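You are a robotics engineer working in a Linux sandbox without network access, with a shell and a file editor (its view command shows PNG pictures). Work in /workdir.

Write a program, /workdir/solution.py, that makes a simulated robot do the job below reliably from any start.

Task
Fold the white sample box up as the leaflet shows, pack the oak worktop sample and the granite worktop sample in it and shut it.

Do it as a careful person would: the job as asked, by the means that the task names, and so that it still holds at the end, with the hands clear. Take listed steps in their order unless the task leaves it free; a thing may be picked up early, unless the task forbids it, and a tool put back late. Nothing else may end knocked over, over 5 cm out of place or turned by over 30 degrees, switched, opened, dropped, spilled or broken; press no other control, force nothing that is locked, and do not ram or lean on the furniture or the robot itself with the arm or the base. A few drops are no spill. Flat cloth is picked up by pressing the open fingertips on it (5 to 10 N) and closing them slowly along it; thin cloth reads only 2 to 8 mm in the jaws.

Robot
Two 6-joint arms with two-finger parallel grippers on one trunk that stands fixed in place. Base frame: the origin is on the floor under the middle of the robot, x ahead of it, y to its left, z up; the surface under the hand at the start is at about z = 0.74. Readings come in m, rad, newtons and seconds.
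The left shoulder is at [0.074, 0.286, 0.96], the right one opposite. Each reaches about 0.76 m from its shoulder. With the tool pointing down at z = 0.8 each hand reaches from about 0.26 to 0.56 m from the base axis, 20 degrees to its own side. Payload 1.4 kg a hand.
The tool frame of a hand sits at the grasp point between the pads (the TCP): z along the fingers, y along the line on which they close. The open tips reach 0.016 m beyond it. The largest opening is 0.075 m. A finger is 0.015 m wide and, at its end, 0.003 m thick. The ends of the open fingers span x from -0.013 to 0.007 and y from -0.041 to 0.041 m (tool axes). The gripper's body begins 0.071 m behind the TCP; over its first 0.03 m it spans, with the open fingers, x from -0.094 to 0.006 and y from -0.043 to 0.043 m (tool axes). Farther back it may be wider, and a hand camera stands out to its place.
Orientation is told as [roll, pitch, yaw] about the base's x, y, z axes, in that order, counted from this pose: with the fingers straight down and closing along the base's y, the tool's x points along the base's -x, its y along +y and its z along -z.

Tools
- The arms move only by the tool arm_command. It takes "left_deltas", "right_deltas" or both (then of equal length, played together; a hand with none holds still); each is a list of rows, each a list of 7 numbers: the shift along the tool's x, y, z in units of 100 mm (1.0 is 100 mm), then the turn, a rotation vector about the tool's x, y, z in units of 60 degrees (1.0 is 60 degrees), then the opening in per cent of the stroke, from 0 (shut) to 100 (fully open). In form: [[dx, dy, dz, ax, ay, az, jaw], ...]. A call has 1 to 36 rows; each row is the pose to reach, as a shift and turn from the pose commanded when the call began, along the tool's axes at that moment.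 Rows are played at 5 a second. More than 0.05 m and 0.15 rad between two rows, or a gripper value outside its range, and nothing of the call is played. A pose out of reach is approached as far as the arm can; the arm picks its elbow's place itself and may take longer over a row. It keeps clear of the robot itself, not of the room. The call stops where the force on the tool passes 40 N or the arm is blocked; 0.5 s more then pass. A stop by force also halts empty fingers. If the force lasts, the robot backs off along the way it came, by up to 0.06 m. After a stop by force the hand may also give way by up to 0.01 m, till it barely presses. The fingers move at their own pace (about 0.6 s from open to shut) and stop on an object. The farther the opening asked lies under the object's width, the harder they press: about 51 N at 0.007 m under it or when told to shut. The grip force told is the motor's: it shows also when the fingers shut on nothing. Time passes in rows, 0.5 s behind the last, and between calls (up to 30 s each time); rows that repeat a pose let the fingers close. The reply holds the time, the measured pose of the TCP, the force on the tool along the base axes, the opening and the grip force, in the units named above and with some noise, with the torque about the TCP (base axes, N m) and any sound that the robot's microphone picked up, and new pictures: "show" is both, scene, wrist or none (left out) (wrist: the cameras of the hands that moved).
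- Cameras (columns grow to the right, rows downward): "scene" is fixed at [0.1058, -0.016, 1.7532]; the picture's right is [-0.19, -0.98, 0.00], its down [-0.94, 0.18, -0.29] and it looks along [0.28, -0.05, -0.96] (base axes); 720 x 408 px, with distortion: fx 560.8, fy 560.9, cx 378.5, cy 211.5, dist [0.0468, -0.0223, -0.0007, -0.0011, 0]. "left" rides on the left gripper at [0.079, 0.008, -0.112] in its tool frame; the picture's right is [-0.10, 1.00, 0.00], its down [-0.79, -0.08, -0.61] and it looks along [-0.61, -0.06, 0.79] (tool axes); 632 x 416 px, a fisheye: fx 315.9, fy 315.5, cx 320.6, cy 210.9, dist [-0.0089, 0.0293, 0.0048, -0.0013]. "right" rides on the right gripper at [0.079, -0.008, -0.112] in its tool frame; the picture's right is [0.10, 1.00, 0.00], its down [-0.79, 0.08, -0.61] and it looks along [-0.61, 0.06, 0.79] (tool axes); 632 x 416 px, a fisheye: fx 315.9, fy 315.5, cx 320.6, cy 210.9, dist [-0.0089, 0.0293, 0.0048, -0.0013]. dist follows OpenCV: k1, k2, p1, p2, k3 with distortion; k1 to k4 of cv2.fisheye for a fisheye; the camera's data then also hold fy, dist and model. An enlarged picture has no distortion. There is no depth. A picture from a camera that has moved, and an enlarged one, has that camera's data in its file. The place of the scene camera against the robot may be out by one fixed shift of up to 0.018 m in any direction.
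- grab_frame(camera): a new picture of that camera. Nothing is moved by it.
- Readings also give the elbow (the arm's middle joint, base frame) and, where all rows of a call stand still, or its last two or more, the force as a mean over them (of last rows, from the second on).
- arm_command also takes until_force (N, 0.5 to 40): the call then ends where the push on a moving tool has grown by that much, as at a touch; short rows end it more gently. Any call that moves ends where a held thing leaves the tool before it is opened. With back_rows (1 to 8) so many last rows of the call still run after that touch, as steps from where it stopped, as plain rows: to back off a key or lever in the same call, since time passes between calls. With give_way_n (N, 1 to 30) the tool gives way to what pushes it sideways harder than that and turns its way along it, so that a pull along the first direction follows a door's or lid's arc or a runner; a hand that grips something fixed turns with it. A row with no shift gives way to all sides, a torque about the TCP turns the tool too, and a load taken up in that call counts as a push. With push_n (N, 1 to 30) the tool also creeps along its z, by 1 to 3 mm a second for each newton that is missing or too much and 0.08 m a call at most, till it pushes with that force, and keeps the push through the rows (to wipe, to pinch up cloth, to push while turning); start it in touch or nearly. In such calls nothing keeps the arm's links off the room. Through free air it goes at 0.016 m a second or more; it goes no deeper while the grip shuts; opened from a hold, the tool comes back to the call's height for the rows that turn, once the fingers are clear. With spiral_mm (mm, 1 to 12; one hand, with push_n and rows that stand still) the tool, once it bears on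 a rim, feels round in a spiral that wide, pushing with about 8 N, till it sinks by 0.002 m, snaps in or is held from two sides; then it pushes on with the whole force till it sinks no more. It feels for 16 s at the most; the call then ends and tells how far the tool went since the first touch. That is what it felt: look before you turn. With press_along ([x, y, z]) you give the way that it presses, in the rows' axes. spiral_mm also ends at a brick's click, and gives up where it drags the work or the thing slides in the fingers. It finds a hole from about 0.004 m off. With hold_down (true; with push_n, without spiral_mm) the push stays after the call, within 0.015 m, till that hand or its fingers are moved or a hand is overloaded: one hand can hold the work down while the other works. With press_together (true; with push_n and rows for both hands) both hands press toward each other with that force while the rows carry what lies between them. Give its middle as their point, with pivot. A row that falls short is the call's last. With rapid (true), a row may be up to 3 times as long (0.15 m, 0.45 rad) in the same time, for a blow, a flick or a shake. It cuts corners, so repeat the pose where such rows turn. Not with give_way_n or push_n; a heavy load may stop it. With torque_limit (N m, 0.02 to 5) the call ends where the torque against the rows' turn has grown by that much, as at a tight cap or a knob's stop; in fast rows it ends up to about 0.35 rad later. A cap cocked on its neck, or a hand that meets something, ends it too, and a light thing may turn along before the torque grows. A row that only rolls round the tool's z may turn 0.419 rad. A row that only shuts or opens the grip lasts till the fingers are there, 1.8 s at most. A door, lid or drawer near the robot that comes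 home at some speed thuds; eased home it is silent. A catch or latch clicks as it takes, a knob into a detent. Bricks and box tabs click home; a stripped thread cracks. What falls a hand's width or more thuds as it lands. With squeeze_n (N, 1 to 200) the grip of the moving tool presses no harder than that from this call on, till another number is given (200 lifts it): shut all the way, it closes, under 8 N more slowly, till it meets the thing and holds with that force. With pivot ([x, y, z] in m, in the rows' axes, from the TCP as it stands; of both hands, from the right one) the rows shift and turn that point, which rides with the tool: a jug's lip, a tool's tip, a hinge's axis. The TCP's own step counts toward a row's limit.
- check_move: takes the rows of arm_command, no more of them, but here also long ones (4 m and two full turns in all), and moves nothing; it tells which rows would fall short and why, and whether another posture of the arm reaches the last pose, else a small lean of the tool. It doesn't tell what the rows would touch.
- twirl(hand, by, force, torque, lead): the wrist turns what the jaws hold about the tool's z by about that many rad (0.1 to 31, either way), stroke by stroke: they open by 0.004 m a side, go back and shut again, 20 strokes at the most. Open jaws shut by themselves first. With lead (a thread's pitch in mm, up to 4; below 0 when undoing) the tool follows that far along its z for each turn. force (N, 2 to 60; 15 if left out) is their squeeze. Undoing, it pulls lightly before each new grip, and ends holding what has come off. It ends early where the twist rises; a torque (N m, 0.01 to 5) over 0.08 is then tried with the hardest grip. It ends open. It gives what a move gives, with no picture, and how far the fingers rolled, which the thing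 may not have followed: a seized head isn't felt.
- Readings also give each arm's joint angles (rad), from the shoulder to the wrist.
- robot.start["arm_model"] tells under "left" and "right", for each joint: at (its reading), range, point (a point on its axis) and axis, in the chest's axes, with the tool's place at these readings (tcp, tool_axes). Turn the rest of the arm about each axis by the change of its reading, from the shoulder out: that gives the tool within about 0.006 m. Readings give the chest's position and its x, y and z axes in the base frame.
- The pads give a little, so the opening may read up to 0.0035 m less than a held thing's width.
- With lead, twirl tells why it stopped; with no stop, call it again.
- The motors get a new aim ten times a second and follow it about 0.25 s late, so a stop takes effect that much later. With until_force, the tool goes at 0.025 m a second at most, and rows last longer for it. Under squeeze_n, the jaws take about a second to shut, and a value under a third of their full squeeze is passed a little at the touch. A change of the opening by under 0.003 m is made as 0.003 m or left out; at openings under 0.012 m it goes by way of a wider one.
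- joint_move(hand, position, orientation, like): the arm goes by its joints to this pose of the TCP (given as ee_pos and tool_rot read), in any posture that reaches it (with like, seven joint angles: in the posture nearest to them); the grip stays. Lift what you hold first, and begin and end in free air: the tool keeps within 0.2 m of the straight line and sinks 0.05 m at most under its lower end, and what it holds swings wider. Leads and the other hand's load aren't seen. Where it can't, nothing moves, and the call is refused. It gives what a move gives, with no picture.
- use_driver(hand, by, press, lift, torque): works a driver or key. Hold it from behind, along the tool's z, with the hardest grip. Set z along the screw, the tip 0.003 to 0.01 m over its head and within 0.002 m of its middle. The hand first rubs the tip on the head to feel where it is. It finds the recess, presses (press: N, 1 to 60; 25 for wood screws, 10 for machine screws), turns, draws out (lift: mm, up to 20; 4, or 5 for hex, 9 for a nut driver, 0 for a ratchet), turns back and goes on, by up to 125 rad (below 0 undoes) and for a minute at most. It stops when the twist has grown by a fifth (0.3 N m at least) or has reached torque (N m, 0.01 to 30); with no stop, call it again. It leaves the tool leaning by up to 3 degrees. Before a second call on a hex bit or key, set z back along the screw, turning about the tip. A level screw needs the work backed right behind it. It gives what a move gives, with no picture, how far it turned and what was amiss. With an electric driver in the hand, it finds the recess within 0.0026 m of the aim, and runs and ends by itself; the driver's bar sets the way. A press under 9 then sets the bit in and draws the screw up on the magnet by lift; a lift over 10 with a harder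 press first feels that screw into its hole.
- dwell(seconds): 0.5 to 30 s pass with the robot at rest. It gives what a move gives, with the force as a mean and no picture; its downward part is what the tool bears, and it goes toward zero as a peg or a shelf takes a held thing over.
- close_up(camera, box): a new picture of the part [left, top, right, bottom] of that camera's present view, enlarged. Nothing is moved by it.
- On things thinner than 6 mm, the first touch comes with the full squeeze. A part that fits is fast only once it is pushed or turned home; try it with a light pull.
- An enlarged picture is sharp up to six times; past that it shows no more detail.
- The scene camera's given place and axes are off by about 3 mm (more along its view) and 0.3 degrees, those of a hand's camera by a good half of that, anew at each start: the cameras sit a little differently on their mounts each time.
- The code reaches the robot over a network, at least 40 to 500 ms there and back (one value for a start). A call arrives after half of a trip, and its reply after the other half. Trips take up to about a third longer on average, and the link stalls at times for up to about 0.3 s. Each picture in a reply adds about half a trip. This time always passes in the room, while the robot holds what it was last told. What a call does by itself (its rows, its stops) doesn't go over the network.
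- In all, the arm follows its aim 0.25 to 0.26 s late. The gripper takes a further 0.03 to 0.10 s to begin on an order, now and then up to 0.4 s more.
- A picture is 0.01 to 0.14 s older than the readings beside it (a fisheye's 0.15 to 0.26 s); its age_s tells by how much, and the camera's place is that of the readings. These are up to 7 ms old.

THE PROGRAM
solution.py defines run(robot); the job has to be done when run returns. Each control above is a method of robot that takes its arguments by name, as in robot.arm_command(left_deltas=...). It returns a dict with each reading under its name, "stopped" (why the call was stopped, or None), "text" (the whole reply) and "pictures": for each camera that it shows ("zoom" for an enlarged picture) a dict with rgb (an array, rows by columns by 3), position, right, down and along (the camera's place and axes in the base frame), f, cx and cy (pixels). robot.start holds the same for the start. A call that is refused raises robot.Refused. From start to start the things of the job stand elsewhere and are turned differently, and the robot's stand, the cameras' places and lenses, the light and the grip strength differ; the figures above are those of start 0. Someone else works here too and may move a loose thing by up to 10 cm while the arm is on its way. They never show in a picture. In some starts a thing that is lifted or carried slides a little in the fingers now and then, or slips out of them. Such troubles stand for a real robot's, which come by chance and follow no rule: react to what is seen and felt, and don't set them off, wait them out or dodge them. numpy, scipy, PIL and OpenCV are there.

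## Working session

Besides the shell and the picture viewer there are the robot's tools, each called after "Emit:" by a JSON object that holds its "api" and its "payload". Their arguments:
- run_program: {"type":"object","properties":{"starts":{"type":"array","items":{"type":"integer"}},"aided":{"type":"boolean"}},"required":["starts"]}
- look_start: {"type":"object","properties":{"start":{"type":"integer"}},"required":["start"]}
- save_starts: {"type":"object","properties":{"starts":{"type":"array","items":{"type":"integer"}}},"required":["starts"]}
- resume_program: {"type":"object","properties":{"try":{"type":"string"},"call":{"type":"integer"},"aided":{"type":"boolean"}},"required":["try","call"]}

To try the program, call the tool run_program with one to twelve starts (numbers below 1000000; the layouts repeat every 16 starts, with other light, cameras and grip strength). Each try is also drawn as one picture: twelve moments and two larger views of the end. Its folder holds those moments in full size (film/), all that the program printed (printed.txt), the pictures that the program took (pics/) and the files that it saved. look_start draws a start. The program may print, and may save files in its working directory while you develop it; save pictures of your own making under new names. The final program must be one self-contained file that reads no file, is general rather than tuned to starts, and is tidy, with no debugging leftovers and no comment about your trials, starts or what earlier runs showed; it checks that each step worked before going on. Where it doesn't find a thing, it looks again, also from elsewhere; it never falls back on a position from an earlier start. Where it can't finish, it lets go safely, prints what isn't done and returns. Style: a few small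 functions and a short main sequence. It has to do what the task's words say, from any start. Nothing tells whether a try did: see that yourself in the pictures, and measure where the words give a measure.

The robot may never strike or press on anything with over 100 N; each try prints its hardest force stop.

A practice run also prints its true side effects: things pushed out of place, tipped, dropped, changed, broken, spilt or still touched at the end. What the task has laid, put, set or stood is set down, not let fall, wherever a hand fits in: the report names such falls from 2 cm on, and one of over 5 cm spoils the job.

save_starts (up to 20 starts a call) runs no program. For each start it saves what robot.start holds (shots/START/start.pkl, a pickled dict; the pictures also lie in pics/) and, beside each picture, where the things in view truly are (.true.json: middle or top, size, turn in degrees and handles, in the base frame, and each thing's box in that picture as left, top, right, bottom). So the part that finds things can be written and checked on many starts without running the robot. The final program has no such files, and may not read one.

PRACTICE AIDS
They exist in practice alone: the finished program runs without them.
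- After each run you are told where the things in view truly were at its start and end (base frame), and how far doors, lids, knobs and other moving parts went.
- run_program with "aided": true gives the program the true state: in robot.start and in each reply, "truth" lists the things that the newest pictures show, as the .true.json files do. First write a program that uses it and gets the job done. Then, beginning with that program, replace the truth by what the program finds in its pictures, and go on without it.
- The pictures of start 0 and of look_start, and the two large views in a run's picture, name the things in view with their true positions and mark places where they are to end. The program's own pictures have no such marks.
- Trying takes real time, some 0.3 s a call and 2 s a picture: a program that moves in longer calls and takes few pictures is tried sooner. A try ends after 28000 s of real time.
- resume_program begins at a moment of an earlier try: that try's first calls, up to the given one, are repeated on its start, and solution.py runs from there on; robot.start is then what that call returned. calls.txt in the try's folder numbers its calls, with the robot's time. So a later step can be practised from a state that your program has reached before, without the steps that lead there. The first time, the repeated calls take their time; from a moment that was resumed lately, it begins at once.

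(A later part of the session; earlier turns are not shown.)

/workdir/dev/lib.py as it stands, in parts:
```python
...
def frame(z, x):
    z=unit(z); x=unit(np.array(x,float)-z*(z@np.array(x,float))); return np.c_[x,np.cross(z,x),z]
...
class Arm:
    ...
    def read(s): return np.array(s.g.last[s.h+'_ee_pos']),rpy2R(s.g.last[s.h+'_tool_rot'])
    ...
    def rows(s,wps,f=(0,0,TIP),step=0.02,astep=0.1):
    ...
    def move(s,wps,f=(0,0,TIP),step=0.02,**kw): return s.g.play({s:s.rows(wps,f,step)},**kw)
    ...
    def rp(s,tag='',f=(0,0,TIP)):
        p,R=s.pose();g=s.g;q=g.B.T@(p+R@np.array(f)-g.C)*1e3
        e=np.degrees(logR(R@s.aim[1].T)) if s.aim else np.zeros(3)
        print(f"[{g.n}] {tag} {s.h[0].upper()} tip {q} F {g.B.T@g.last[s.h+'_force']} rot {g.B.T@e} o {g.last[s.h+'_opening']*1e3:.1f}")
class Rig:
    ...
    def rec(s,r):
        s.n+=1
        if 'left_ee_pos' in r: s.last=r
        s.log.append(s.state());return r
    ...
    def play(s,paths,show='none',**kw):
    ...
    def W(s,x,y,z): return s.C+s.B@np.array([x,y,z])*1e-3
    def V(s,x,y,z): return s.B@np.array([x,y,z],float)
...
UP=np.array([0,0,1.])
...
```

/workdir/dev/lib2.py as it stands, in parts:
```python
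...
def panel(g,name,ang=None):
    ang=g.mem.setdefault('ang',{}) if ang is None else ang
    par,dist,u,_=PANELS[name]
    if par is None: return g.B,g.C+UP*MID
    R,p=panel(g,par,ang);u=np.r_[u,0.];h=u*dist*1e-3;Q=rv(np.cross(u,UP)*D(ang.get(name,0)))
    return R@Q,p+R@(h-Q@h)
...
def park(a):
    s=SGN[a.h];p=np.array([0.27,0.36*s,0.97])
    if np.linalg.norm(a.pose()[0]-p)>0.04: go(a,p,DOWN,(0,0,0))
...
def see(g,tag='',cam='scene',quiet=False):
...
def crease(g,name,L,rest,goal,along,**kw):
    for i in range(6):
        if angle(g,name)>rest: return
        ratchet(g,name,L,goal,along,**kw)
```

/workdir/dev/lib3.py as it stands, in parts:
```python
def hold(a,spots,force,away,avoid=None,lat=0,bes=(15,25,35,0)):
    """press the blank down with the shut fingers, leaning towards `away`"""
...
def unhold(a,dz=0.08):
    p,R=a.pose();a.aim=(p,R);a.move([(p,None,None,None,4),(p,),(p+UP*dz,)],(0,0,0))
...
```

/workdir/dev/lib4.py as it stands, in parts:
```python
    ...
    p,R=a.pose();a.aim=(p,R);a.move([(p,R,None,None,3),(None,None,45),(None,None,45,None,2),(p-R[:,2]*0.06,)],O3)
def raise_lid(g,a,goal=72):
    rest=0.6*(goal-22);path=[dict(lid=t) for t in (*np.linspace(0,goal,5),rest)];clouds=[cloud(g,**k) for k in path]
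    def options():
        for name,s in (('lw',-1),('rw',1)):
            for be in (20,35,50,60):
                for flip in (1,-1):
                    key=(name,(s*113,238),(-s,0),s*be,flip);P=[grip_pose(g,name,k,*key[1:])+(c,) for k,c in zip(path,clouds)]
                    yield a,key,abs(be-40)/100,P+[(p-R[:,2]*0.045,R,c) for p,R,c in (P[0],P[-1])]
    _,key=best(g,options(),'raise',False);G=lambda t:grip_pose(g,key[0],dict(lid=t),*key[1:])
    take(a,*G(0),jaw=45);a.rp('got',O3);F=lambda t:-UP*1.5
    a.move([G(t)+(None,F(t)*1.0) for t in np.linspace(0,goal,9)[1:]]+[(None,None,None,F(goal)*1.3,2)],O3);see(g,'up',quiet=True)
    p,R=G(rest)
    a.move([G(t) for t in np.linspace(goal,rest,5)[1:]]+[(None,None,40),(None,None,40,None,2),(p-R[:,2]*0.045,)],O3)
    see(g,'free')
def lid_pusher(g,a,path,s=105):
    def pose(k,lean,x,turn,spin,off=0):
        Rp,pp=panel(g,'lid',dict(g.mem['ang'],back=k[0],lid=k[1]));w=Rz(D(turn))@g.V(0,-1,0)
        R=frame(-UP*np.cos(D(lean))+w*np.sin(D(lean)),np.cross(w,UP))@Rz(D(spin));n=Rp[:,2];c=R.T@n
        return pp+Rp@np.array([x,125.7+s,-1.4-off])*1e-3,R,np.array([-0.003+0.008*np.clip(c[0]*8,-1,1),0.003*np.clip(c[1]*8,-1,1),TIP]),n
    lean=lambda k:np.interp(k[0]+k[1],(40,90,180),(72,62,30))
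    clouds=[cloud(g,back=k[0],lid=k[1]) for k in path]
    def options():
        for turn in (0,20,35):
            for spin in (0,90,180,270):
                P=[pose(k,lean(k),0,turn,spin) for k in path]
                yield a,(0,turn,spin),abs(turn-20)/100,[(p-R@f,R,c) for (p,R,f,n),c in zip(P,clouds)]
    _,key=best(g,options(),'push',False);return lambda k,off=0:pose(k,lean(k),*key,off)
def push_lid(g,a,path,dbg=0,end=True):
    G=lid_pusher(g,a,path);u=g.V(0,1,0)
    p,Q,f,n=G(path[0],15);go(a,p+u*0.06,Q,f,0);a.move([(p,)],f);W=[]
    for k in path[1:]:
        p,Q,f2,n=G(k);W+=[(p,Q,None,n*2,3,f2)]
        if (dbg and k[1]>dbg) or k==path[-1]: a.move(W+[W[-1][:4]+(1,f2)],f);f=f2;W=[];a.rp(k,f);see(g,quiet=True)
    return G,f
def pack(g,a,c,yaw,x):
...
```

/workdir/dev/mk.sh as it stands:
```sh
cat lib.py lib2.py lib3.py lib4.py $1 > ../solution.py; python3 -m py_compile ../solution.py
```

Emit:
{"api": "resume_program", "payload": {"try": "079_start8", "call": 329, "aided": true}}

```text
start 8: the program ran to its end; ended at 851 s after 26 calls; force stops 0; side effects: sample box front is still touched; picture: runs/080_start8/film.png
truly, at the start (base frame, m): white sample box middle [0.435, -0.031, 0.741], turned 4.0 degrees; oak worktop sample middle [0.518, 0.355, 0.75], turned 154.0 degrees; white sample box inside top [0.435, -0.03, 0.743], turned 4.0 degrees; granite worktop sample middle [0.533, -0.407, 0.75], turned 36.0 degrees; white sample box left lid wing middle [0.321, 0.162, 0.741], turned to 0.0 degrees (shut 90.0, open 0.0); white sample box left front ear middle [0.331, -0.141, 0.741], turned to -0.0 degrees (shut 90.0, open 0.0); white sample box lid middle [0.421, 0.165, 0.741], turned to 0.0 degrees (shut 90.0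, open 0.0); white sample box lid flap middle [0.415, 0.257, 0.741], turned to 0.0 degrees (shut 90.0, open 0.0); white sample box inner wall middle [0.446, -0.188, 0.741], turned to 0.0 degrees (shut 90.0, open 0.0); white sample box wall top middle [0.444, -0.16, 0.741], turned to -0.0 degrees (shut 90.0, open 0.0); white sample box left back ear middle [0.317, 0.061, 0.741], turned to 0.0 degrees (shut 90.0, open 0.0); white sample box back wall middle [0.428, 0.07, 0.741], turned to -0.0 degrees (shut 90.0, open 0.0); white sample box front wall middle [0.442, -0.132, 0.741], turned to -0.0 degrees (shut 90.0, open 0.0); white sample box left side middle [0.324, -0.039, 0.741], turned to 0.0 degrees (shut 90.0, open 0.0); white sample box right lid wing middle [0.521, 0.176, 0.741], turned to 0.0 degrees (shut 90.0, open 0.0); white sample box right back ear middle [0.539, 0.077, 0.741], turned to 0.0 degrees (shut 90.0, open 0.0)
truly, at the end (base frame, m): white sample box middle [0.403, -0.057, 0.741], turned 2.0 degrees; oak worktop sample middle [0.518, 0.355, 0.75], turned 154.0 degrees; white sample box inside top [0.403, -0.055, 0.743], turned 2.0 degrees; granite worktop sample middle [0.439, -0.067, 0.753], turned 89.0 degrees; white sample box wall top middle [0.406, -0.13, 0.791], turned to 89.6 degrees (shut 90.0, open 0.0); white sample box front wall middle [0.406, -0.133, 0.766], turned to 89.4 degrees (shut 90.0, open 0.0); white sample box inner wall middle [0.406, -0.126, 0.766], turned to 89.5 degrees (shut 90.0, open 0.0); white sample box lid flap middle [0.401, 0.026, 0.911], turned to 92.0 degrees (shut 90.0, open 0.0); white sample box left side middle [0.317, -0.059, 0.766], turned to 89.2 degrees (shut 90.0, open 0.0); white sample box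 right side middle [0.489, -0.054, 0.766], turned to 91.6 degrees (shut 90.0, open 0.0); white sample box lid middle [0.4, 0.052, 0.843], turned to 57.2 degrees (shut 90.0, open 0.0); white sample box right lid wing middle [0.479, 0.036, 0.844], turned to 101.9 degrees (shut 90.0, open 0.0); white sample box left lid wing middle [0.319, 0.031, 0.844], turned to 89.6 degrees (shut 90.0, open 0.0); white sample box left back ear middle [0.341, 0.008, 0.766], turned to 103.3 degrees (shut 90.0, open 0.0); white sample box right back ear middle [0.459, 0.019, 0.765], turned to 87.9 degrees (shut 90.0, open 0.0); white sample box back wall middle [0.4, 0.039, 0.757], turned to 37.9 degrees (shut 90.0, open 0.0)
truly, parts that move: white sample box left lid wing turns from 90 (shut) to 0 (open) degrees: 0 at the start, 0 to 115.9 on the way, 89.6 at the end; white sample box left front ear turns from 90 (shut) to 0 (open) degrees: -0 at the start, -0 to -0 on the way, -0 at the end; white sample box lid turns from 90 (shut) to 0 (open) degrees: 0 at the start, 0 to 99.3 on the way, 57.2 at the end; white sample box lid flap turns from 90 (shut) to 0 (open) degrees: 0 at the start, 0 to 92.6 on the way, 92 at the end; white sample box inner wall turns from 90 (shut) to 0 (open) degrees: 0 at the start, 0 to 89.5 on the way, 89.5 at the end; white sample box wall top turns from 90 (shut) to 0 (open) degrees: -0 at the start, -0 to 89.9 on the way, 89.6 at the end; white sample box left back ear turns from 90 (shut) to 0 (open) degrees: 0 at the start, 0 to 172 on the way, 103.3 at the end; white sample box back wall turns from 90 (shut) to 0 (open) degrees: -0 at the start, -0 to 74.7 on the way, 37.9 at the end
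 plan push left (0, 20, 0) m 0.29 c 21
[332] (3, 58) L tip [ -3.8 174.8  95.6] F [ 1.3  1.6 -2.7] rot [-1.1  0.2 -0.6] o 0.0
[333]  moved [0. 0. 1.] 0 lid=53.6 back=7.9
[334] (25, 60) L tip [ -0.7 128.8 128.6] F [ 1.   0.8 -1.5] rot [-0.9 -0.2 -0.6] o 0.0
[335]  moved [0. 0. 1.] 0 lid=77.2 back=11.1
[336] (50, 60) L tip [  3.6  77.3 136.3] F [ 0.1  4.1 -1.3] rot [-0.1 -0.   0.7] o 0.0
[337]  moved [  2.9 -12.3   1. ] -2 lid=91.5 lbe=93.0 back=14.3 rbe=98.2
[338] (70, 58) L tip [  6.5  36.9 122.7] F [-3.5  6.3  1.7] rot [ 1.3 -0.2  1.7] o 0.0
[339]  moved [  3.2 -20.4   3. ] -3 tilt 1 front=90.5 lid=80.7 rw=109.4 lw=98.5 back=41.7 rbe=121.8 lbe=140.8
[340] (82, 58) L tip [  3.6  10.5 111.8] F [-2.8  4.7  1.2] rot [ 1.4 -0.2  1.1] o 0.0
[341]  moved [  3.2 -20.4   1. ] -3 lid=80.0 rw=131.6 lw=101.9 back=56.9 rbe=121.9 lbe=163.2
[342] (90, 60) L tip [ 2.7 -8.5 97.5] F [-2.3  3.1  1.6] rot [ 1.2 -0.   0.7] o 0.0
[343]  moved [  3.2 -20.4   1. ] -3 lid=84.9 rw=147.6 lw=101.5 back=64.9 rbe=122.0 lbe=168.3
[344] (90, 68) L tip [  2.1 -16.7  87. ] F [-1.8  4.2  1.4] rot [ 0.9 -0.3  0.6] o 0.0
[345]  moved [  3.2 -20.4   1. ] -3 lid=89.5 rw=155.7 lw=100.8 back=67.8 rbe=122.0 lbe=170.7
[346] (90, 75) L tip [  3.8 -21.2  77.6] F [-1.7  4.2  1.8] rot [ 0.4 -0.5  0.7] o 0.0
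[347]  moved [  3.2 -20.4   1. ] -3 lid=93.7 rw=162.9 lw=101.0 back=69.7 rbe=122.1 lbe=172.0
[348] (90, 83) L tip [  6.  -24.7  66.8] F [-1.4  4.1  3.2] rot [ 0.1 -0.6  0.8] o 0.0
[349]  moved [  2.2 -20.3   1. ] -3 lid=98.7 rw=170.8 lw=108.2 back=71.5 rbe=122.2 lbe=172.0
[350] (90, 90) L tip [  8.3 -26.4  61.9] F [-2.   4.1  6.1] rot [-0.7 -1.1  0.8] o 0.0
[351]  moved [  2.2 -20.3   1. ] -3 lid=99.3 rw=172.0 lw=114.7 rs=91.6 back=74.1 rbe=125.0 lbe=172.0
[353] pressed moved [  2.2 -20.3   1. ] -3 lid=99.1 rw=172.0 lw=115.9 rs=91.6 back=74.7 rbe=125.7 lbe=172.0
[355]  moved [  2.3 -19.3   1. ] -3 rs=91.6 lid=57.2 rw=102.0 lbe=103.6 rbe=87.9 back=37.9
```

```bash
cd /workdir/dev; python3 - <<'E'
s=open('lib4.py').read()
i=s.index('def raise_lid');j=s.index('def lid_pusher')
r=s[i:j].replace('dict(lid=t)','dict(back=t)').replace("F=lambda t:-UP*1.5","F=lambda t:g.V(0,-np.sin(D(t)),np.cos(D(t)))").replace("goal=72","goal=60")
open('lib4.py','w').write(s[:i]+r+s[j:].replace('s=105','s=122'))
E
cat > g1.py <<'E'
FROM=('078_start8',305)
def main(g,W,V,L,R):
    u=V(0,1,0);A=g.mem['ang']
    hold(R,[(0,10,3)],14,-u,bes=(45,));raise_lid(g,L)
    G,f=push_lid(g,L,[(A['back'],0),(50,0),(70,0),(91,8)])
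    L.move([G((70,0))[:2],G((36,0),10)[:2],(G((36,0),10)[0]+u*0.05,)],f);see(g);park(L);unhold(R);park(R)
    pack(g,R,(0.533,-0.407,0.75),36,38);park(R);see(g)
    hold(R,[(0,-75,52)],10,-u,bes=(50,))
    G,f=push_lid(g,L,[(A['back'],0),(50,0),(70,0),(90,0),(90,20),(90,40),(90,55),(90,65),(90,75),(90,83),(90,90)],45)
    L.move([(None,None,None,-UP*8,3,f)],f);see(g,'pressed',quiet=True)
    unhold(L,0.12);see(g)
E
sh mk.sh g1.py
```

```text
(no output)
```

Emit:
{"api": "resume_program", "payload": {"try": "078_start8", "call": 305, "aided": true}}

```text
start 8: the program ran to its end; ended at 847 s after 40 calls; force stops 0; side effects: sample box front is still touched; picture: runs/081_start8/film.png
truly, at the start (base frame, m): white sample box middle [0.435, -0.031, 0.741], turned 4.0 degrees; oak worktop sample middle [0.518, 0.355, 0.75], turned 154.0 degrees; white sample box inside top [0.435, -0.03, 0.743], turned 4.0 degrees; granite worktop sample middle [0.533, -0.407, 0.75], turned 36.0 degrees; white sample box left lid wing middle [0.321, 0.162, 0.741], turned to 0.0 degrees (shut 90.0, open 0.0); white sample box left front ear middle [0.331, -0.141, 0.741], turned to -0.0 degrees (shut 90.0, open 0.0); white sample box lid middle [0.421, 0.165, 0.741], turned to 0.0 degrees (shut 90.0, open 0.0); white sample box lid flap middle [0.415, 0.257, 0.741], turned to 0.0 degrees (shut 90.0, open 0.0); white sample box inner wall middle [0.446, -0.188, 0.741], turned to 0.0 degrees (shut 90.0, open 0.0); white sample box wall top middle [0.444, -0.16, 0.741], turned to -0.0 degrees (shut 90.0, open 0.0); white sample box left back ear middle [0.317, 0.061, 0.741], turned to 0.0 degrees (shut 90.0, open 0.0); white sample box back wall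 middle [0.428, 0.07, 0.741], turned to -0.0 degrees (shut 90.0, open 0.0); white sample box front wall middle [0.442, -0.132, 0.741], turned to -0.0 degrees (shut 90.0, open 0.0); white sample box left side middle [0.324, -0.039, 0.741], turned to 0.0 degrees (shut 90.0, open 0.0); white sample box right lid wing middle [0.521, 0.176, 0.741], turned to 0.0 degrees (shut 90.0, open 0.0); white sample box right back ear middle [0.539, 0.077, 0.741], turned to 0.0 degrees (shut 90.0, open 0.0)
truly, at the end (base frame, m): white sample box middle [0.403, -0.047, 0.741], turned 6.0 degrees; oak worktop sample middle [0.518, 0.355, 0.75], turned 154.0 degrees; granite worktop sample middle [0.437, -0.043, 0.753], turned 95.0 degrees; white sample box wall top middle [0.41, -0.12, 0.791], turned to 90.4 degrees (shut 90.0, open 0.0); white sample box front wall middle [0.41, -0.123, 0.766], turned to 89.4 degrees (shut 90.0, open 0.0); white sample box inner wall middle [0.41, -0.116, 0.766], turned to 88.8 degrees (shut 90.0, open 0.0); white sample box left side middle [0.317, -0.055, 0.766], turned to 89.2 degrees (shut 90.0, open 0.0); white sample box lid flap middle [0.393, 0.055, 0.92], turned to 92.5 degrees (shut 90.0, open 0.0); white sample box right side middle [0.489, -0.038, 0.766], turned to 89.2 degrees (shut 90.0, open 0.0); white sample box left back ear middle [0.337, 0.021, 0.766], turned to 88.0 degrees (shut 90.0, open 0.0); white sample box lid middle [0.392, 0.069, 0.848], turned to 39.1 degrees (shut 90.0, open 0.0); white sample box right lid wing middle [0.475, 0.059, 0.853], turned to 90.4 degrees (shut 90.0, open 0.0); white sample box left lid wing middle [0.312, 0.043, 0.853], turned to 89.2 degrees (shut 90.0, open 0.0); white sample box right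 back ear middle [0.455, 0.034, 0.766], turned to 86.0 degrees (shut 90.0, open 0.0); white sample box back wall middle [0.394, 0.047, 0.759], turned to 46.2 degrees (shut 90.0, open 0.0); leaflet middle [0.683, -0.026, 0.873], turned -88.0 degrees
truly, parts that move: white sample box left lid wing turns from 90 (shut) to 0 (open) degrees: 0 at the start, 0 to 89.7 on the way, 89.2 at the end; white sample box left front ear turns from 90 (shut) to 0 (open) degrees: -0 at the start, -0 to -0 on the way, -0 at the end; white sample box lid turns from 90 (shut) to 0 (open) degrees: 0 at the start, -0.3 to 72.7 on the way, 39.1 at the end; white sample box lid flap turns from 90 (shut) to 0 (open) degrees: 0 at the start, 0 to 92.8 on the way, 92.5 at the end; white sample box inner wall turns from 90 (shut) to 0 (open) degrees: 0 at the start, 0 to 89.3 on the way, 88.8 at the end; white sample box wall top turns from 90 (shut) to 0 (open) degrees: -0 at the start, -0 to 90.4 on the way, 90.4 at the end; white sample box left back ear turns from 90 (shut) to 0 (open) degrees: 0 at the start, 0 to 90.2 on the way, 88 at the end; white sample box back wall turns from 90 (shut) to 0 (open) degrees: -0 at the start, -0.1 to 90.6 on the way, 46.2 at the end
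 plan hold right (0, 0, 45, 0) m 0.65 c 16
 plan raise left ('lw', (-113, 238), (1, 0), -50, -1) m 0.32 c 18
[309] got L tip [-84.9 236.9  27.9] F [ 0.8  0.5 -0.2] rot [-0.3  0.3 -0. ] o 2.0
[311] up moved [1.2 1.9 1. ] 0 back=56.6 lid=4.9 rbe=86.9
[313] free moved [1.2 1.9 1. ] 0 back=19.5
 plan push left (0, 20, 0) m 0.25 c 31
[316] (91, 8) L tip [ -1.   54.5 171.2] F [-2.4  1.7  0.7] rot [-1.  -0.3 -0.6] o 0.0
[317]  moved [0. 0. 1.] 0 lid=10.1 back=90.5 lbe=90.0 rbe=90.0
[319]  moved [0. 0. 1.] 0 back=35.7 rbe=84.5
 plan pack right (0, 0, -30) m 0.47 c 21
[324] got R tip [ 100.3 -383.7   17.9] F [ 0.1 -0.3  2.1] rot [-0.3  0.1  0.1] o 51.7
[327]  moved [0. 0. 1.] 0 
 plan hold right (0, 0, 50, 0) m 0.64 c 51
 plan push left (0, 20, 0) m 0.29 c 42
[332] (90, 55) L tip [ -1.7 -19.8 115.7] F [-1.8  3.4  0.8] rot [0.8 0.3 0.1] o 0.0
[333]  moved [0. 0. 1.] 0 lid=56.4 back=90.5 rbe=90.0 lbe=90.0
[334] (90, 65) L tip [ -1.9 -30.3  97. ] F [-2.4  3.3  1.7] rot [0.6 0.3 0.2] o 0.0
[335]  moved [0. 0. 1.] 0 lid=67.0 back=90.5 rbe=90.0 lbe=90.0
[336] (90, 75) L tip [  0.8 -39.   85.9] F [-1.3  3.   4.4] rot [0.1 0.  0.1] o 0.0
[337]  moved [-0.4 -5.   1. ] 1 lid=72.7 back=90.5 rbe=90.0 lbe=90.1
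[338] (90, 83) L tip [  5.7 -43.1  84.8] F [-2.3  7.2  8.7] rot [-1.8 -0.3  0.4] o 0.0
[339]  moved [ 1.2 -9.1  1. ] 2 lid=72.7 back=90.5 rbe=90.1 lbe=90.1
[340] (90, 90) L tip [  9.6 -45.9  83.7] F [-3.6 11.7 14.1] rot [-3.  -0.6  0.3] o 0.0
[341]  moved [  3.8 -13.4   1. ] 1 lid=72.7 back=90.6 rbe=90.1 lbe=90.2
[343] pressed moved [  3.8 -13.4   1. ] 1 lid=72.7 back=90.6 rbe=90.1 lbe=90.2
[345]  moved [  3.8 -13.4   1. ] 1 lid=39.1 rbe=86.0 back=46.2
```

```bash
cd /workdir/dev; cat > g1.py <<'E'
FROM=('081_start8',335)
def main(g,W,V,L,R):
    u=V(0,1,0);A=g.mem['ang'];T=np.array([-0.003,0,TIP])
    G=lid_pusher(g,L,[(36,0),(50,0),(70,0),(90,0),(90,20),(90,40),(90,55),(90,65),(90,75),(90,83),(90,90)]);f=G((90,65))[2]
    Q=R.aim[1];R.move([(W(0,-78,53),Q,None,None,3),(W(0,-78,75),),(W(0,-60,76),None,None,u*1.5,3),(None,None,None,u*1.5,2)],T);R.rp('',T);see(g,quiet=True)
    for k,z in ((72,66),(78,58)):
        p,Q,f2,n=G((90,k))
        g.play({L:L.rows([(p,Q,None,n*2,3,f2),(None,None,None,n*2,1,f2)],f),R:R.rows([(W(0,-63,z),None,None,u*1.5,3)],T)});f=f2;see(g,quiet=True)
    R.move([(W(0,-100,65),)],T)
    for k in (84,90):
        p,Q,f2,n=G((90,k));L.move([(p,Q,None,n*2,3,f2),(None,None,None,n*2,1,f2)],f);f=f2;see(g,quiet=True)
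    L.move([(None,None,None,-UP*8,3,f)],f);see(g,'pressed',quiet=True)
    unhold(L,0.12);see(g)
E
sh mk.sh g1.py
```

```text
(no output)
```

Emit:
{"api": "resume_program", "payload": {"try": "081_start8", "call": 335, "aided": true}}

```text
start 8: the program ran to its end; ended at 852 s after 15 calls; force stops 0; side effects: none; picture: runs/082_start8/film.png
truly, at the start (base frame, m): white sample box middle [0.435, -0.031, 0.741], turned 4.0 degrees; oak worktop sample middle [0.518, 0.355, 0.75], turned 154.0 degrees; white sample box inside top [0.435, -0.03, 0.743], turned 4.0 degrees; granite worktop sample middle [0.533, -0.407, 0.75], turned 36.0 degrees; white sample box left lid wing middle [0.321, 0.162, 0.741], turned to 0.0 degrees (shut 90.0, open 0.0); white sample box left front ear middle [0.331, -0.141, 0.741], turned to -0.0 degrees (shut 90.0, open 0.0); white sample box lid middle [0.421, 0.165, 0.741], turned to 0.0 degrees (shut 90.0, open 0.0); white sample box lid flap middle [0.415, 0.257, 0.741], turned to 0.0 degrees (shut 90.0, open 0.0); white sample box inner wall middle [0.446, -0.188, 0.741], turned to 0.0 degrees (shut 90.0, open 0.0); white sample box wall top middle [0.444, -0.16, 0.741], turned to -0.0 degrees (shut 90.0, open 0.0); white sample box left back ear middle [0.317, 0.061, 0.741], turned to 0.0 degrees (shut 90.0, open 0.0); white sample box back wall middle [0.428, 0.07, 0.741], turned to -0.0 degrees (shut 90.0, open 0.0); white sample box front wall middle [0.442, -0.132, 0.741], turned to -0.0 degrees (shut 90.0, open 0.0); white sample box left side middle [0.324, -0.039, 0.741], turned to 0.0 degrees (shut 90.0, open 0.0); white sample box right lid wing middle [0.521, 0.176, 0.741], turned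 to 0.0 degrees (shut 90.0, open 0.0); white sample box right back ear middle [0.539, 0.077, 0.741], turned to 0.0 degrees (shut 90.0, open 0.0)
truly, at the end (base frame, m): white sample box middle [0.398, -0.034, 0.741], turned 5.0 degrees; oak worktop sample middle [0.518, 0.355, 0.75], turned 154.0 degrees; white sample box inside top [0.398, -0.032, 0.743], turned 5.0 degrees; granite worktop sample middle [0.43, -0.031, 0.753], turned 95.0 degrees; white sample box wall top middle [0.405, -0.107, 0.791], turned to 89.9 degrees (shut 90.0, open 0.0); white sample box front wall middle [0.405, -0.11, 0.766], turned to 89.4 degrees (shut 90.0, open 0.0); white sample box inner wall middle [0.405, -0.103, 0.766], turned to 89.3 degrees (shut 90.0, open 0.0); white sample box lid flap middle [0.393, 0.023, 0.913], turned to 92.7 degrees (shut 90.0, open 0.0); white sample box lid middle [0.389, 0.058, 0.849], turned to 53.0 degrees (shut 90.0, open 0.0); white sample box right side middle [0.484, -0.026, 0.766], turned to 89.5 degrees (shut 90.0, open 0.0); white sample box left lid wing middle [0.309, 0.031, 0.848], turned to 89.2 degrees (shut 90.0, open 0.0); white sample box left side middle [0.312, -0.042, 0.766], turned to 89.5 degrees (shut 90.0, open 0.0); white sample box right lid wing middle [0.472, 0.047, 0.848], turned to 90.4 degrees (shut 90.0, open 0.0); white sample box left back ear middle [0.332, 0.034, 0.766], turned to 88.0 degrees (shut 90.0, open 0.0); white sample box right back ear middle [0.45, 0.046, 0.766], turned to 86.6 degrees (shut 90.0, open 0.0); white sample box back wall middle [0.389, 0.058, 0.76], turned to 49.9 degrees (shut 90.0, open 0.0)
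truly, parts that move: white sample box left lid wing turns from 90 (shut) to 0 (open) degrees: 0 at the start, 0 to 89.7 on the way, 89.2 at the end; white sample box left front ear turns from 90 (shut) to 0 (open) degrees: -0 at the start, -0 to -0 on the way, -0 at the end; white sample box lid turns from 90 (shut) to 0 (open) degrees: 0 at the start, -0.3 to 92.2 on the way, 53 at the end; white sample box lid flap turns from 90 (shut) to 0 (open) degrees: 0 at the start, 0 to 114.5 on the way, 92.7 at the end; white sample box inner wall turns from 90 (shut) to 0 (open) degrees: 0 at the start, 0 to 89.3 on the way, 89.3 at the end; white sample box wall top turns from 90 (shut) to 0 (open) degrees: -0 at the start, -0 to 89.9 on the way, 89.9 at the end; white sample box left back ear turns from 90 (shut) to 0 (open) degrees: 0 at the start, 0 to 90 on the way, 88 at the end; white sample box back wall turns from 90 (shut) to 0 (open) degrees: -0 at the start, -0 to 90.5 on the way, 49.9 at the end
 plan push left (0, 20, 0) m 0.29 c 42
[336]  R tip [ -1.9 -59.2  75.1] F [ 1.4 -1.6 -0.7] rot [ 0.2  0.4 -0. ] o 0.0
[337]  moved [0. 0. 1.] 0 flap=110.0 lid=66.9 back=90.5 rbe=90.0 lbe=90.0
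[339]  moved [0. 0. 1.] 0 flap=114.5 lid=74.2 back=90.4 rbe=89.9 lbe=89.9
[341]  moved [0. 0. 1.] 0 flap=114.0 lid=82.3 back=88.5 rbe=89.5 lbe=89.5
[344]  moved [0. 0. 1.] 0 lid=87.0 back=90.5 lbe=90.0 rbe=90.0
[346]  moved [0. 0. 1.] 0 lid=91.8 back=90.5 lbe=90.0 rbe=90.0
[348] pressed moved [0. 0. 1.] 0 lid=92.2 back=90.5 lbe=90.0 rbe=90.0
[350]  moved [0. 0. 1.] 0 lid=53.0 rbe=86.6 back=49.9
```

```bash
cd /workdir/dev; cat >> lib4.py <<'E'
def close_lid(g,L,R,dbg=True):
    u=g.V(0,1,0);A=g.mem['ang'];T=np.array([-0.003,0,TIP]);W=g.W;l0=56
    hold(R,[(0,-75,52)],10,-u,bes=(50,))
    G,f=push_lid(g,L,[(A['back'],0),(50,0),(70,0),(90,0),(90,20),(90,40),(90,l0)])
    def spot(l,t,r=30,off=0):
        Rp,pp=panel(g,'flap',dict(back=90,lid=l,flap=t));return pp+Rp@np.array([0,268.7+r,-1.4-off])*1e-3
    Q=R.aim[1];t0=A['flap'];p=spot(l0,t0,30,12)
    R.move([(W(0,-78,54),Q,None,None,3),(W(0,-115,70),),(p-u*0.03,),(p,)]+[(spot(l0,t),None,None,u*k,2) for t,k in ((t0,0),(t0+20,1.5),(90,3),(104,4))]+[(None,None,None,u*4,2)],T);R.rp('',T);see(g,quiet=True)
    for k,y,z in ((64,-55,80),(71,-57,66),(77,-59,58)):
        p,Q,f2,n=G((90,k))
        g.play({L:L.rows([(p,Q,None,n*2,3,f2),(None,None,None,n*2,1,f2)],f),R:R.rows([(W(0,y,z),None,None,u*4,3)],T)});f=f2;R.rp('',T);see(g,quiet=True)
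    R.move([(W(0,-75,60),None,None,None,3),(W(0,-110,75),)],T)
    for k in (84,90):
        p,Q,f2,n=G((90,k));L.move([(p,Q,None,n*4,3,f2),(None,None,None,n*4,1,f2)],f);f=f2;see(g,quiet=True)
    L.move([(None,None,None,-UP*10,3,f)],f);see(g,'pressed',quiet=True)
    unhold(L,0.12);see(g);g.rec(g.r.dwell(seconds=20));see(g)
E
cat > g1.py <<'E'
FROM=('070_start8',268)
def main(g,W,V,L,R):
    u=V(0,1,0);A=g.mem['ang']
    crease(g,'lw',42,87,170,(213,200,226))
    crease(g,'rw',42,87,170,(213,200,226))
    crease(g,'flap',43,50,108,(0,-20,20))
    hold(R,[(0,10,3)],14,-u,bes=(45,));raise_lid(g,L)
    G,f=push_lid(g,L,[(A['back'],0),(50,0),(70,0),(91,8)])
    L.move([G((70,0))[:2],G((36,0),10)[:2],(G((36,0),10)[0]+u*0.05,)],f);see(g);park(L);unhold(R);park(R)
    pack(g,R,(0.533,-0.407,0.75),36,38);park(R);see(g)
    close_lid(g,L,R)
E
sed -i 's/    print(f. plan {tag}/    if top[0]<0.5: print(f'"'"' plan {tag}/' lib2.py; grep -n "plan {tag}" lib2.py; sh mk.sh g1.py
```

```text
67:    if top[0]<0.5: print(f' plan {tag} {top[1].h} {top[2]} m {top[3]:.2f} c {top[4]*1e3:.0f}')
```

Emit:
{"api": "resume_program", "payload": {"try": "070_start8", "call": 268, "aided": true}}

```text
start 8: the program ran to its end; ended at 831 s after 65 calls; force stops 0; side effects: none; picture: runs/083_start8/film.png
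truly, at the start (base frame, m): white sample box middle [0.435, -0.031, 0.741], turned 4.0 degrees; oak worktop sample middle [0.518, 0.355, 0.75], turned 154.0 degrees; white sample box inside top [0.435, -0.03, 0.743], turned 4.0 degrees; granite worktop sample middle [0.533, -0.407, 0.75], turned 36.0 degrees; white sample box left lid wing middle [0.321, 0.162, 0.741], turned to 0.0 degrees (shut 90.0, open 0.0); white sample box left front ear middle [0.331, -0.141, 0.741], turned to -0.0 degrees (shut 90.0, open 0.0); white sample box lid middle [0.421, 0.165, 0.741], turned to 0.0 degrees (shut 90.0, open 0.0); white sample box lid flap middle [0.415, 0.257, 0.741], turned to 0.0 degrees (shut 90.0, open 0.0); white sample box inner wall middle [0.446, -0.188, 0.741], turned to 0.0 degrees (shut 90.0, open 0.0); white sample box wall top middle [0.444, -0.16, 0.741], turned to -0.0 degrees (shut 90.0, open 0.0); white sample box left back ear middle [0.317, 0.061, 0.741], turned to 0.0 degrees (shut 90.0, open 0.0); white sample box back wall middle [0.428, 0.07, 0.741], turned to -0.0 degrees (shut 90.0, open 0.0); white sample box front wall middle [0.442, -0.132, 0.741], turned to -0.0 degrees (shut 90.0, open 0.0); white sample box left side middle [0.324, -0.039, 0.741], turned to 0.0 degrees (shut 90.0, open 0.0); white sample box right lid wing middle [0.521, 0.176, 0.741], turned to 0.0 degrees (shut 90.0, open 0.0); white sample box right back ear middle [0.539, 0.077, 0.741], turned to 0.0 degrees (shut 90.0, open 0.0)
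truly, at the end (base frame, m): white sample box middle [0.395, -0.025, 0.741], turned 5.0 degrees; oak worktop sample middle [0.518, 0.355, 0.75], turned 154.0 degrees; white sample box inside top [0.395, -0.024, 0.743], turned 5.0 degrees; granite worktop sample middle [0.429, -0.023, 0.753], turned 95.0 degrees; white sample box wall top middle [0.402, -0.098, 0.791], turned to 89.9 degrees (shut 90.0, open 0.0); white sample box front wall middle [0.403, -0.102, 0.766], turned to 89.4 degrees (shut 90.0, open 0.0); white sample box inner wall middle [0.402, -0.095, 0.766], turned to 89.3 degrees (shut 90.0, open 0.0); white sample box right front ear middle [0.46, -0.093, 0.766], turned to 89.6 degrees (shut 90.0, open 0.0); white sample box left front ear middle [0.345, -0.104, 0.766], turned to 89.6 degrees (shut 90.0, open 0.0); white sample box lid flap middle [0.389, 0.046, 0.936], turned to 23.7 degrees (shut 90.0, open 0.0); white sample box lid middle [0.387, 0.07, 0.849], turned to 50.8 degrees (shut 90.0, open 0.0); white sample box left lid wing middle [0.306, 0.043, 0.849], turned to 88.8 degrees (shut 90.0, open 0.0); white sample box right lid wing middle [0.47, 0.059, 0.849], turned to 89.0 degrees (shut 90.0, open 0.0); white sample box right side middle [0.482, -0.017, 0.766], turned to 89.2 degrees (shut 90.0, open 0.0); white sample box left side middle [0.309, -0.033, 0.766], turned to 89.2 degrees (shut 90.0, open 0.0); white sample box left back ear middle [0.329, 0.043, 0.766], turned to 88.0 degrees (shut 90.0, open 0.0)
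truly, parts that move: white sample box left lid wing turns from 90 (shut) to 0 (open) degrees: 0 at the start, 0 to 89.2 on the way, 88.8 at the end; white sample box left front ear turns from 90 (shut) to 0 (open) degrees: -0 at the start, -24 to 159.5 on the way, 89.6 at the end; white sample box lid turns from 90 (shut) to 0 (open) degrees: 0 at the start, -0.3 to 88.3 on the way, 50.8 at the end; white sample box lid flap turns from 90 (shut) to 0 (open) degrees: 0 at the start, 0 to 97 on the way, 23.7 at the end; white sample box inner wall turns from 90 (shut) to 0 (open) degrees: 0 at the start, -1.9 to 107.9 on the way, 89.3 at the end; white sample box wall top turns from 90 (shut) to 0 (open) degrees: -0 at the start, -0 to 98.4 on the way, 89.9 at the end; white sample box left back ear turns from 90 (shut) to 0 (open) degrees: 0 at the start, -23.9 to 160.7 on the way, 88 at the end; white sample box back wall turns from 90 (shut) to 0 (open) degrees: -0 at the start, -2 to 90.5 on the way, 90.5 at the end
[273] free moved [ 0.9 -1.1  2. ] 0 lw=89.2
[278] free moved [0. 0. 2.] 0 rw=89.8
[282] free moved [0.1 1.  1. ] 0 flap=27.5
[286] free moved [0. 0. 1.] 0 flap=53.4
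[290] got L tip [-85.  236.8  28.6] F [-0.4  1.3  1.3] rot [-0.5 -0.1 -0.1] o 2.0
[292] up moved [1.2 1.9 1. ] 0 back=55.7 lid=5.8
[294] free moved [1.2 1.9 1. ] 0 back=19.1
[297] (91, 8) L tip [ -1.7  54.7 170.1] F [-2.1  3.5 -0.4] rot [-0.7 -0.  -0.4] o 0.0
[298]  moved [0. 0. 1.] 0 lid=9.9 back=90.5 lbe=90.0 rbe=90.0
[300]  moved [0. 0. 1.] 0 back=35.5 rbe=84.5
[305] got R tip [ 100.4 -379.8   17.7] F [-0.9  0.2  1.4] rot [ 0.  -0.1  0.3] o 51.7
[308]  moved [0. 0. 1.] 0 
[313] (90, 56) L tip [ -1.8 -19.8 116.2] F [-3.4  4.6  2.3] rot [0.7 0.5 0.3] o 0.0
[314]  moved [-1.3 -3.9  1. ] 2 lid=54.8 flap=51.7 back=90.5
[315]  R tip [ -2.5 -52.7 102.7] F [ 0.6 -4.8  1.1] rot [ 0.4  0.7 -0. ] o 0.0
[316]  moved [-1.3 -3.9  1. ] 2 flap=97.0 lid=64.8 back=83.1
[317]  R tip [ -1.2 -52.2  80.5] F [ 1.8 -2.4  2.1] rot [ 0.7 -0.1  0.2] o 0.0
[318]  moved [-1.  11.1  1. ] 0 flap=81.8 lid=74.5 back=85.3
[319]  R tip [ -2.  -53.4  69.7] F [ 0.7 -4.   4.3] rot [ 0.8 -0.   0.4] o 0.0
[320]  moved [-1.9 12.2  1. ] 0 flap=80.5 lid=78.2 back=85.8
[321]  R tip [ -2.  -53.5  69.1] F [-1.1 -4.9  6.5] rot [2.  0.1 0.3] o 0.0
[322]  moved [-1.9 12.2  1. ] 0 flap=80.4 lid=78.2 back=85.9
[325]  moved [-1.9 12.2  1. ] 0 flap=31.7 lid=86.2 back=90.5
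[327]  moved [-1.9 12.2  1. ] 0 flap=16.9 lid=87.3 back=90.5
[329] pressed moved [-1.9 12.2  1. ] 0 flap=0.9 lid=88.3 back=90.5
[331]  moved [-1.9 12.2  1. ] 0 flap=23.7 lid=50.8
[333]  moved [0. 0. 1.] 0
```

```bash
cd /workdir/dev; python3 - <<'E'
s=open('lib4.py').read()
s=s[:s.index('def close_lid')]+'''def close_lid(g,L,R,dbg=True):
    u=g.V(0,1,0);A=g.mem['ang'];T=np.array([-0.003,0,TIP]);W=g.W;l0=56
    hold(R,[(0,-75,52)],10,-u,bes=(50,))
    G,f=push_lid(g,L,[(A['back'],0),(50,0),(70,0),(90,0),(90,20),(90,42)]);X=L.aim[1][:,0]
    def fork(l,s=60,up=0,gap=0.5,F=0,n=3,wide=None):
        Rp,pp=panel(g,'lid',dict(back=90,lid=l));a=pp+Rp@np.array([0,125.7+s,-1.4])*1e-3;j=a-W(0,78.1+gap,38+up);o=np.linalg.norm(j) if wide is None else wide
        x=g.V(1,0,0)*np.sign(g.V(1,0,0)@X);z=np.cross(x,j);Q=frame(z*-np.sign(z[2]),x)
        return a,Q,min(100,o/0.00075),Rp[:,2]*2.5-u*F,n,np.array([-0.003,np.sign(Q[:,1]@j)*min(o,0.075)/2,TIP])
    w=[fork(50,100,30,wide=0.02),fork(l0,60,20,wide=0.075),fork(l0,wide=0.075),fork(l0)];L.move(w,f);f=w[-1][5];L.rp('fork',f);see(g)
    def spot(l,t,r=30,off=0):
        Rp,pp=panel(g,'flap',dict(back=90,lid=l,flap=t));return pp+Rp@np.array([0,268.7+r,-1.4-off])*1e-3
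    Q=R.aim[1];t0=A['flap'];p=spot(l0,t0,30,12)
    R.move([(W(0,-78,54),Q,None,None,3),(W(0,-115,70),),(p-u*0.03,),(p,)],T)
    steps=[(l0,spot(l0,t0),0),(l0,spot(l0,t0+20),1.5),(l0,spot(l0,90),3),(l0,spot(l0,104),4),(64,W(0,-54,80),4),(71,W(0,-56,67),4),(78,W(0,-58,59),4),(80,W(0,-76,60),0)]
    for part in (steps[:4],steps[4:5],steps[5:6],steps[6:7],steps[7:]):
        w=[fork(l,F=k,n=4) for l,_,k in part]
        g.play({L:L.rows(w,f),R:R.rows([(p,None,None,u*k,4) for _,p,k in part],T)});f=w[-1][5];R.rp('',T);see(g,quiet=True)
    R.move([(W(0,-110,75),)],T);see(g)
    p,Q=L.pose();L.move([(p+Q@f+UP*0.01+u*0.005,None,100),(p+Q@f+UP*0.06,)],f);see(g,'let go')
    hold(L,[(0,-50,66)],1,u);f=T;L.move([(W(0,-52,51),None,None,-UP*6,5),(None,None,None,-UP*12,4)],f);see(g,'pressed',quiet=True)
    unhold(L,0.12);see(g);g.rec(g.r.dwell(seconds=20));see(g)
'''
open('lib4.py','w').write(s)
E
cat > g1.py <<'E'
FROM=('083_start8',308)
def main(g,W,V,L,R):
    close_lid(g,L,R)
E
sh mk.sh g1.py
```

```text
(no output)
```

Emit:
{"api": "resume_program", "payload": {"try": "083_start8", "call": 308, "aided": true}}

```text
start 8: the program ran to its end; ended at 820 s after 28 calls; force stops 0; side effects: none; picture: runs/084_start8/film.png
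truly, at the start (base frame, m): white sample box middle [0.435, -0.031, 0.741], turned 4.0 degrees; oak worktop sample middle [0.518, 0.355, 0.75], turned 154.0 degrees; white sample box inside top [0.435, -0.03, 0.743], turned 4.0 degrees; granite worktop sample middle [0.533, -0.407, 0.75], turned 36.0 degrees; white sample box left lid wing middle [0.321, 0.162, 0.741], turned to 0.0 degrees (shut 90.0, open 0.0); white sample box left front ear middle [0.331, -0.141, 0.741], turned to -0.0 degrees (shut 90.0, open 0.0); white sample box lid middle [0.421, 0.165, 0.741], turned to 0.0 degrees (shut 90.0, open 0.0); white sample box lid flap middle [0.415, 0.257, 0.741], turned to 0.0 degrees (shut 90.0, open 0.0); white sample box inner wall middle [0.446, -0.188, 0.741], turned to 0.0 degrees (shut 90.0, open 0.0); white sample box wall top middle [0.444, -0.16, 0.741], turned to -0.0 degrees (shut 90.0, open 0.0); white sample box left back ear middle [0.317, 0.061, 0.741], turned to 0.0 degrees (shut 90.0, open 0.0); white sample box back wall middle [0.428, 0.07, 0.741], turned to -0.0 degrees (shut 90.0, open 0.0); white sample box front wall middle [0.442, -0.132, 0.741], turned to -0.0 degrees (shut 90.0, open 0.0); white sample box left side middle [0.324, -0.039, 0.741], turned to 0.0 degrees (shut 90.0, open 0.0); white sample box right lid wing middle [0.521, 0.176, 0.741], turned to 0.0 degrees (shut 90.0, open 0.0); white sample box right back ear middle [0.539, 0.077, 0.741], turned to 0.0 degrees (shut 90.0, open 0.0)
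truly, at the end (base frame, m): white sample box middle [0.396, -0.041, 0.741], turned 7.0 degrees; oak worktop sample middle [0.518, 0.355, 0.75], turned 154.0 degrees; white sample box inside top [0.396, -0.04, 0.743], turned 7.0 degrees; granite worktop sample middle [0.43, -0.037, 0.753], turned 97.0 degrees; white sample box wall top middle [0.405, -0.114, 0.791], turned to 89.9 degrees (shut 90.0, open 0.0); white sample box inner wall middle [0.405, -0.111, 0.766], turned to 89.3 degrees (shut 90.0, open 0.0); white sample box front wall middle [0.405, -0.118, 0.766], turned to 89.4 degrees (shut 90.0, open 0.0); white sample box right side middle [0.482, -0.031, 0.766], turned to 89.2 degrees (shut 90.0, open 0.0); white sample box left side middle [0.31, -0.052, 0.766], turned to 89.2 degrees (shut 90.0, open 0.0); white sample box right back ear middle [0.446, 0.04, 0.766], turned to 86.3 degrees (shut 90.0, open 0.0); white sample box right lid wing middle [0.468, 0.051, 0.852], turned to 89.4 degrees (shut 90.0, open 0.0); white sample box left back ear middle [0.328, 0.025, 0.766], turned to 88.0 degrees (shut 90.0, open 0.0); white sample box lid middle [0.384, 0.06, 0.85], turned to 45.2 degrees (shut 90.0, open 0.0); white sample box lid flap middle [0.387, 0.036, 0.928], turned to 64.5 degrees (shut 90.0, open 0.0); white sample box back wall middle [0.385, 0.05, 0.76], turned to 49.5 degrees (shut 90.0, open 0.0); white sample box left lid wing middle [0.304, 0.032, 0.852], turned to 88.8 degrees (shut 90.0, open 0.0)
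truly, parts that move: white sample box left lid wing turns from 90 (shut) to 0 (open) degrees: 0 at the start, 0 to 89.2 on the way, 88.8 at the end; white sample box left front ear turns from 90 (shut) to 0 (open) degrees: -0 at the start, -0 to -0 on the way, -0 at the end; white sample box lid turns from 90 (shut) to 0 (open) degrees: 0 at the start, -0.3 to 81.2 on the way, 45.2 at the end; white sample box lid flap turns from 90 (shut) to 0 (open) degrees: 0 at the start, 0 to 115.3 on the way, 64.5 at the end; white sample box inner wall turns from 90 (shut) to 0 (open) degrees: 0 at the start, 0 to 89.3 on the way, 89.3 at the end; white sample box wall top turns from 90 (shut) to 0 (open) degrees: -0 at the start, -0 to 90 on the way, 89.9 at the end; white sample box left back ear turns from 90 (shut) to 0 (open) degrees: 0 at the start, 0 to 90 on the way, 88 at the end; white sample box back wall turns from 90 (shut) to 0 (open) degrees: -0 at the start, -0.1 to 90.5 on the way, 49.5 at the end
[313] (90, 42) L tip [ -2.   -3.3 136.3] F [-4.4  4.1  0.9] rot [0.3 0.2 0.1] o 0.0
[314]  moved [-1.1 -0.9  1. ] 1 lid=42.7 back=90.5 rbe=90.0 lbe=90.0
[315] fork L tip [-1.4 23.7 86.5] F [-1.5  0.8  1.8] rot [-0.4 -0.7 -0.4] o 69.7
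[316]  moved [-2.3 -3.8  1. ] 2 lid=54.5 back=90.5 rbe=90.0 lbe=90.0
[318]  R tip [ -0.3 -53.  104.8] F [ 1.1 -4.8  2.4] rot [ 0.5  0.  -0.2] o 0.0
[319]  moved [0. 0. 1.] 0 flap=98.8 lid=57.8
[320]  R tip [ -0.7 -54.2  80.2] F [-0.3 -5.3  1.3] rot [ 0.4  0.2 -0. ] o 0.0
[321]  moved [0. 0. 1.] 0 flap=106.7 back=85.0 lid=72.0
[322]  R tip [ -2.7 -56.6  64. ] F [ 0.3 -4.4 -0.2] rot [-0.3  0.3 -0. ] o 0.0
[323]  moved [0. 0. 1.] 0 flap=114.9 back=87.7 lid=75.6
[324]  R tip [ -1.3 -59.3  56.5] F [ 0.5 -4.7  0. ] rot [-0.3 -0.  -0.1] o 0.0
[325]  moved [0. 0. 1.] 0 flap=115.3 lid=75.3
[326]  R tip [  1.7 -77.1  59.9] F [-1.7  1.   0.2] rot [-0.3 -0.4  0.1] o 0.0
[327]  moved [0. 0. 1.] 0 flap=95.0 back=89.0 lid=81.1
[329]  moved [0. 0. 1.] 0 back=89.0 lid=81.2 flap=94.9
[331] let go moved [0. 0. 1.] 0 lid=58.7 flap=64.6 back=78.4
 plan hold left (0, 60, 15, 0) m 0.09 c 3
 resync [ 0.2 -2.4  4.  -2.3 -0.4 -0.2]
['left hand out of reach, approached as far as the arm can: row 4 (row 4: the arm would meet the other arm; short by 0.004 m and 0.0 rad)']
[336] pressed moved [0. 0. 1.] 0 rbe=86.3 lid=45.2 back=49.5
nt call last):
  File "solution.py", line 133, in rows
    t=s.solve(pi-Ri@fi,Ri)
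  File "solution.py", line 116, in solve
    if t is None or (t-s.off<LIM[:,0]).any() or (t-s.off>LIM[:,1]).any(): raise ValueError(f'unreachable {s.h} {1e3*p} {None if t is None else np.degrees(t)}')
                                                                          ^^^^^^^^^^^^^^^^^^^^^^^^^^^^^^^^^^^^^^^^^^^^^^^^^^^^^^^^^^^^^^^^^^^^^^^^^^^^^^^^^^^^^
ValueError: unreachable left [ 409.  -104.6  934.7] None
```

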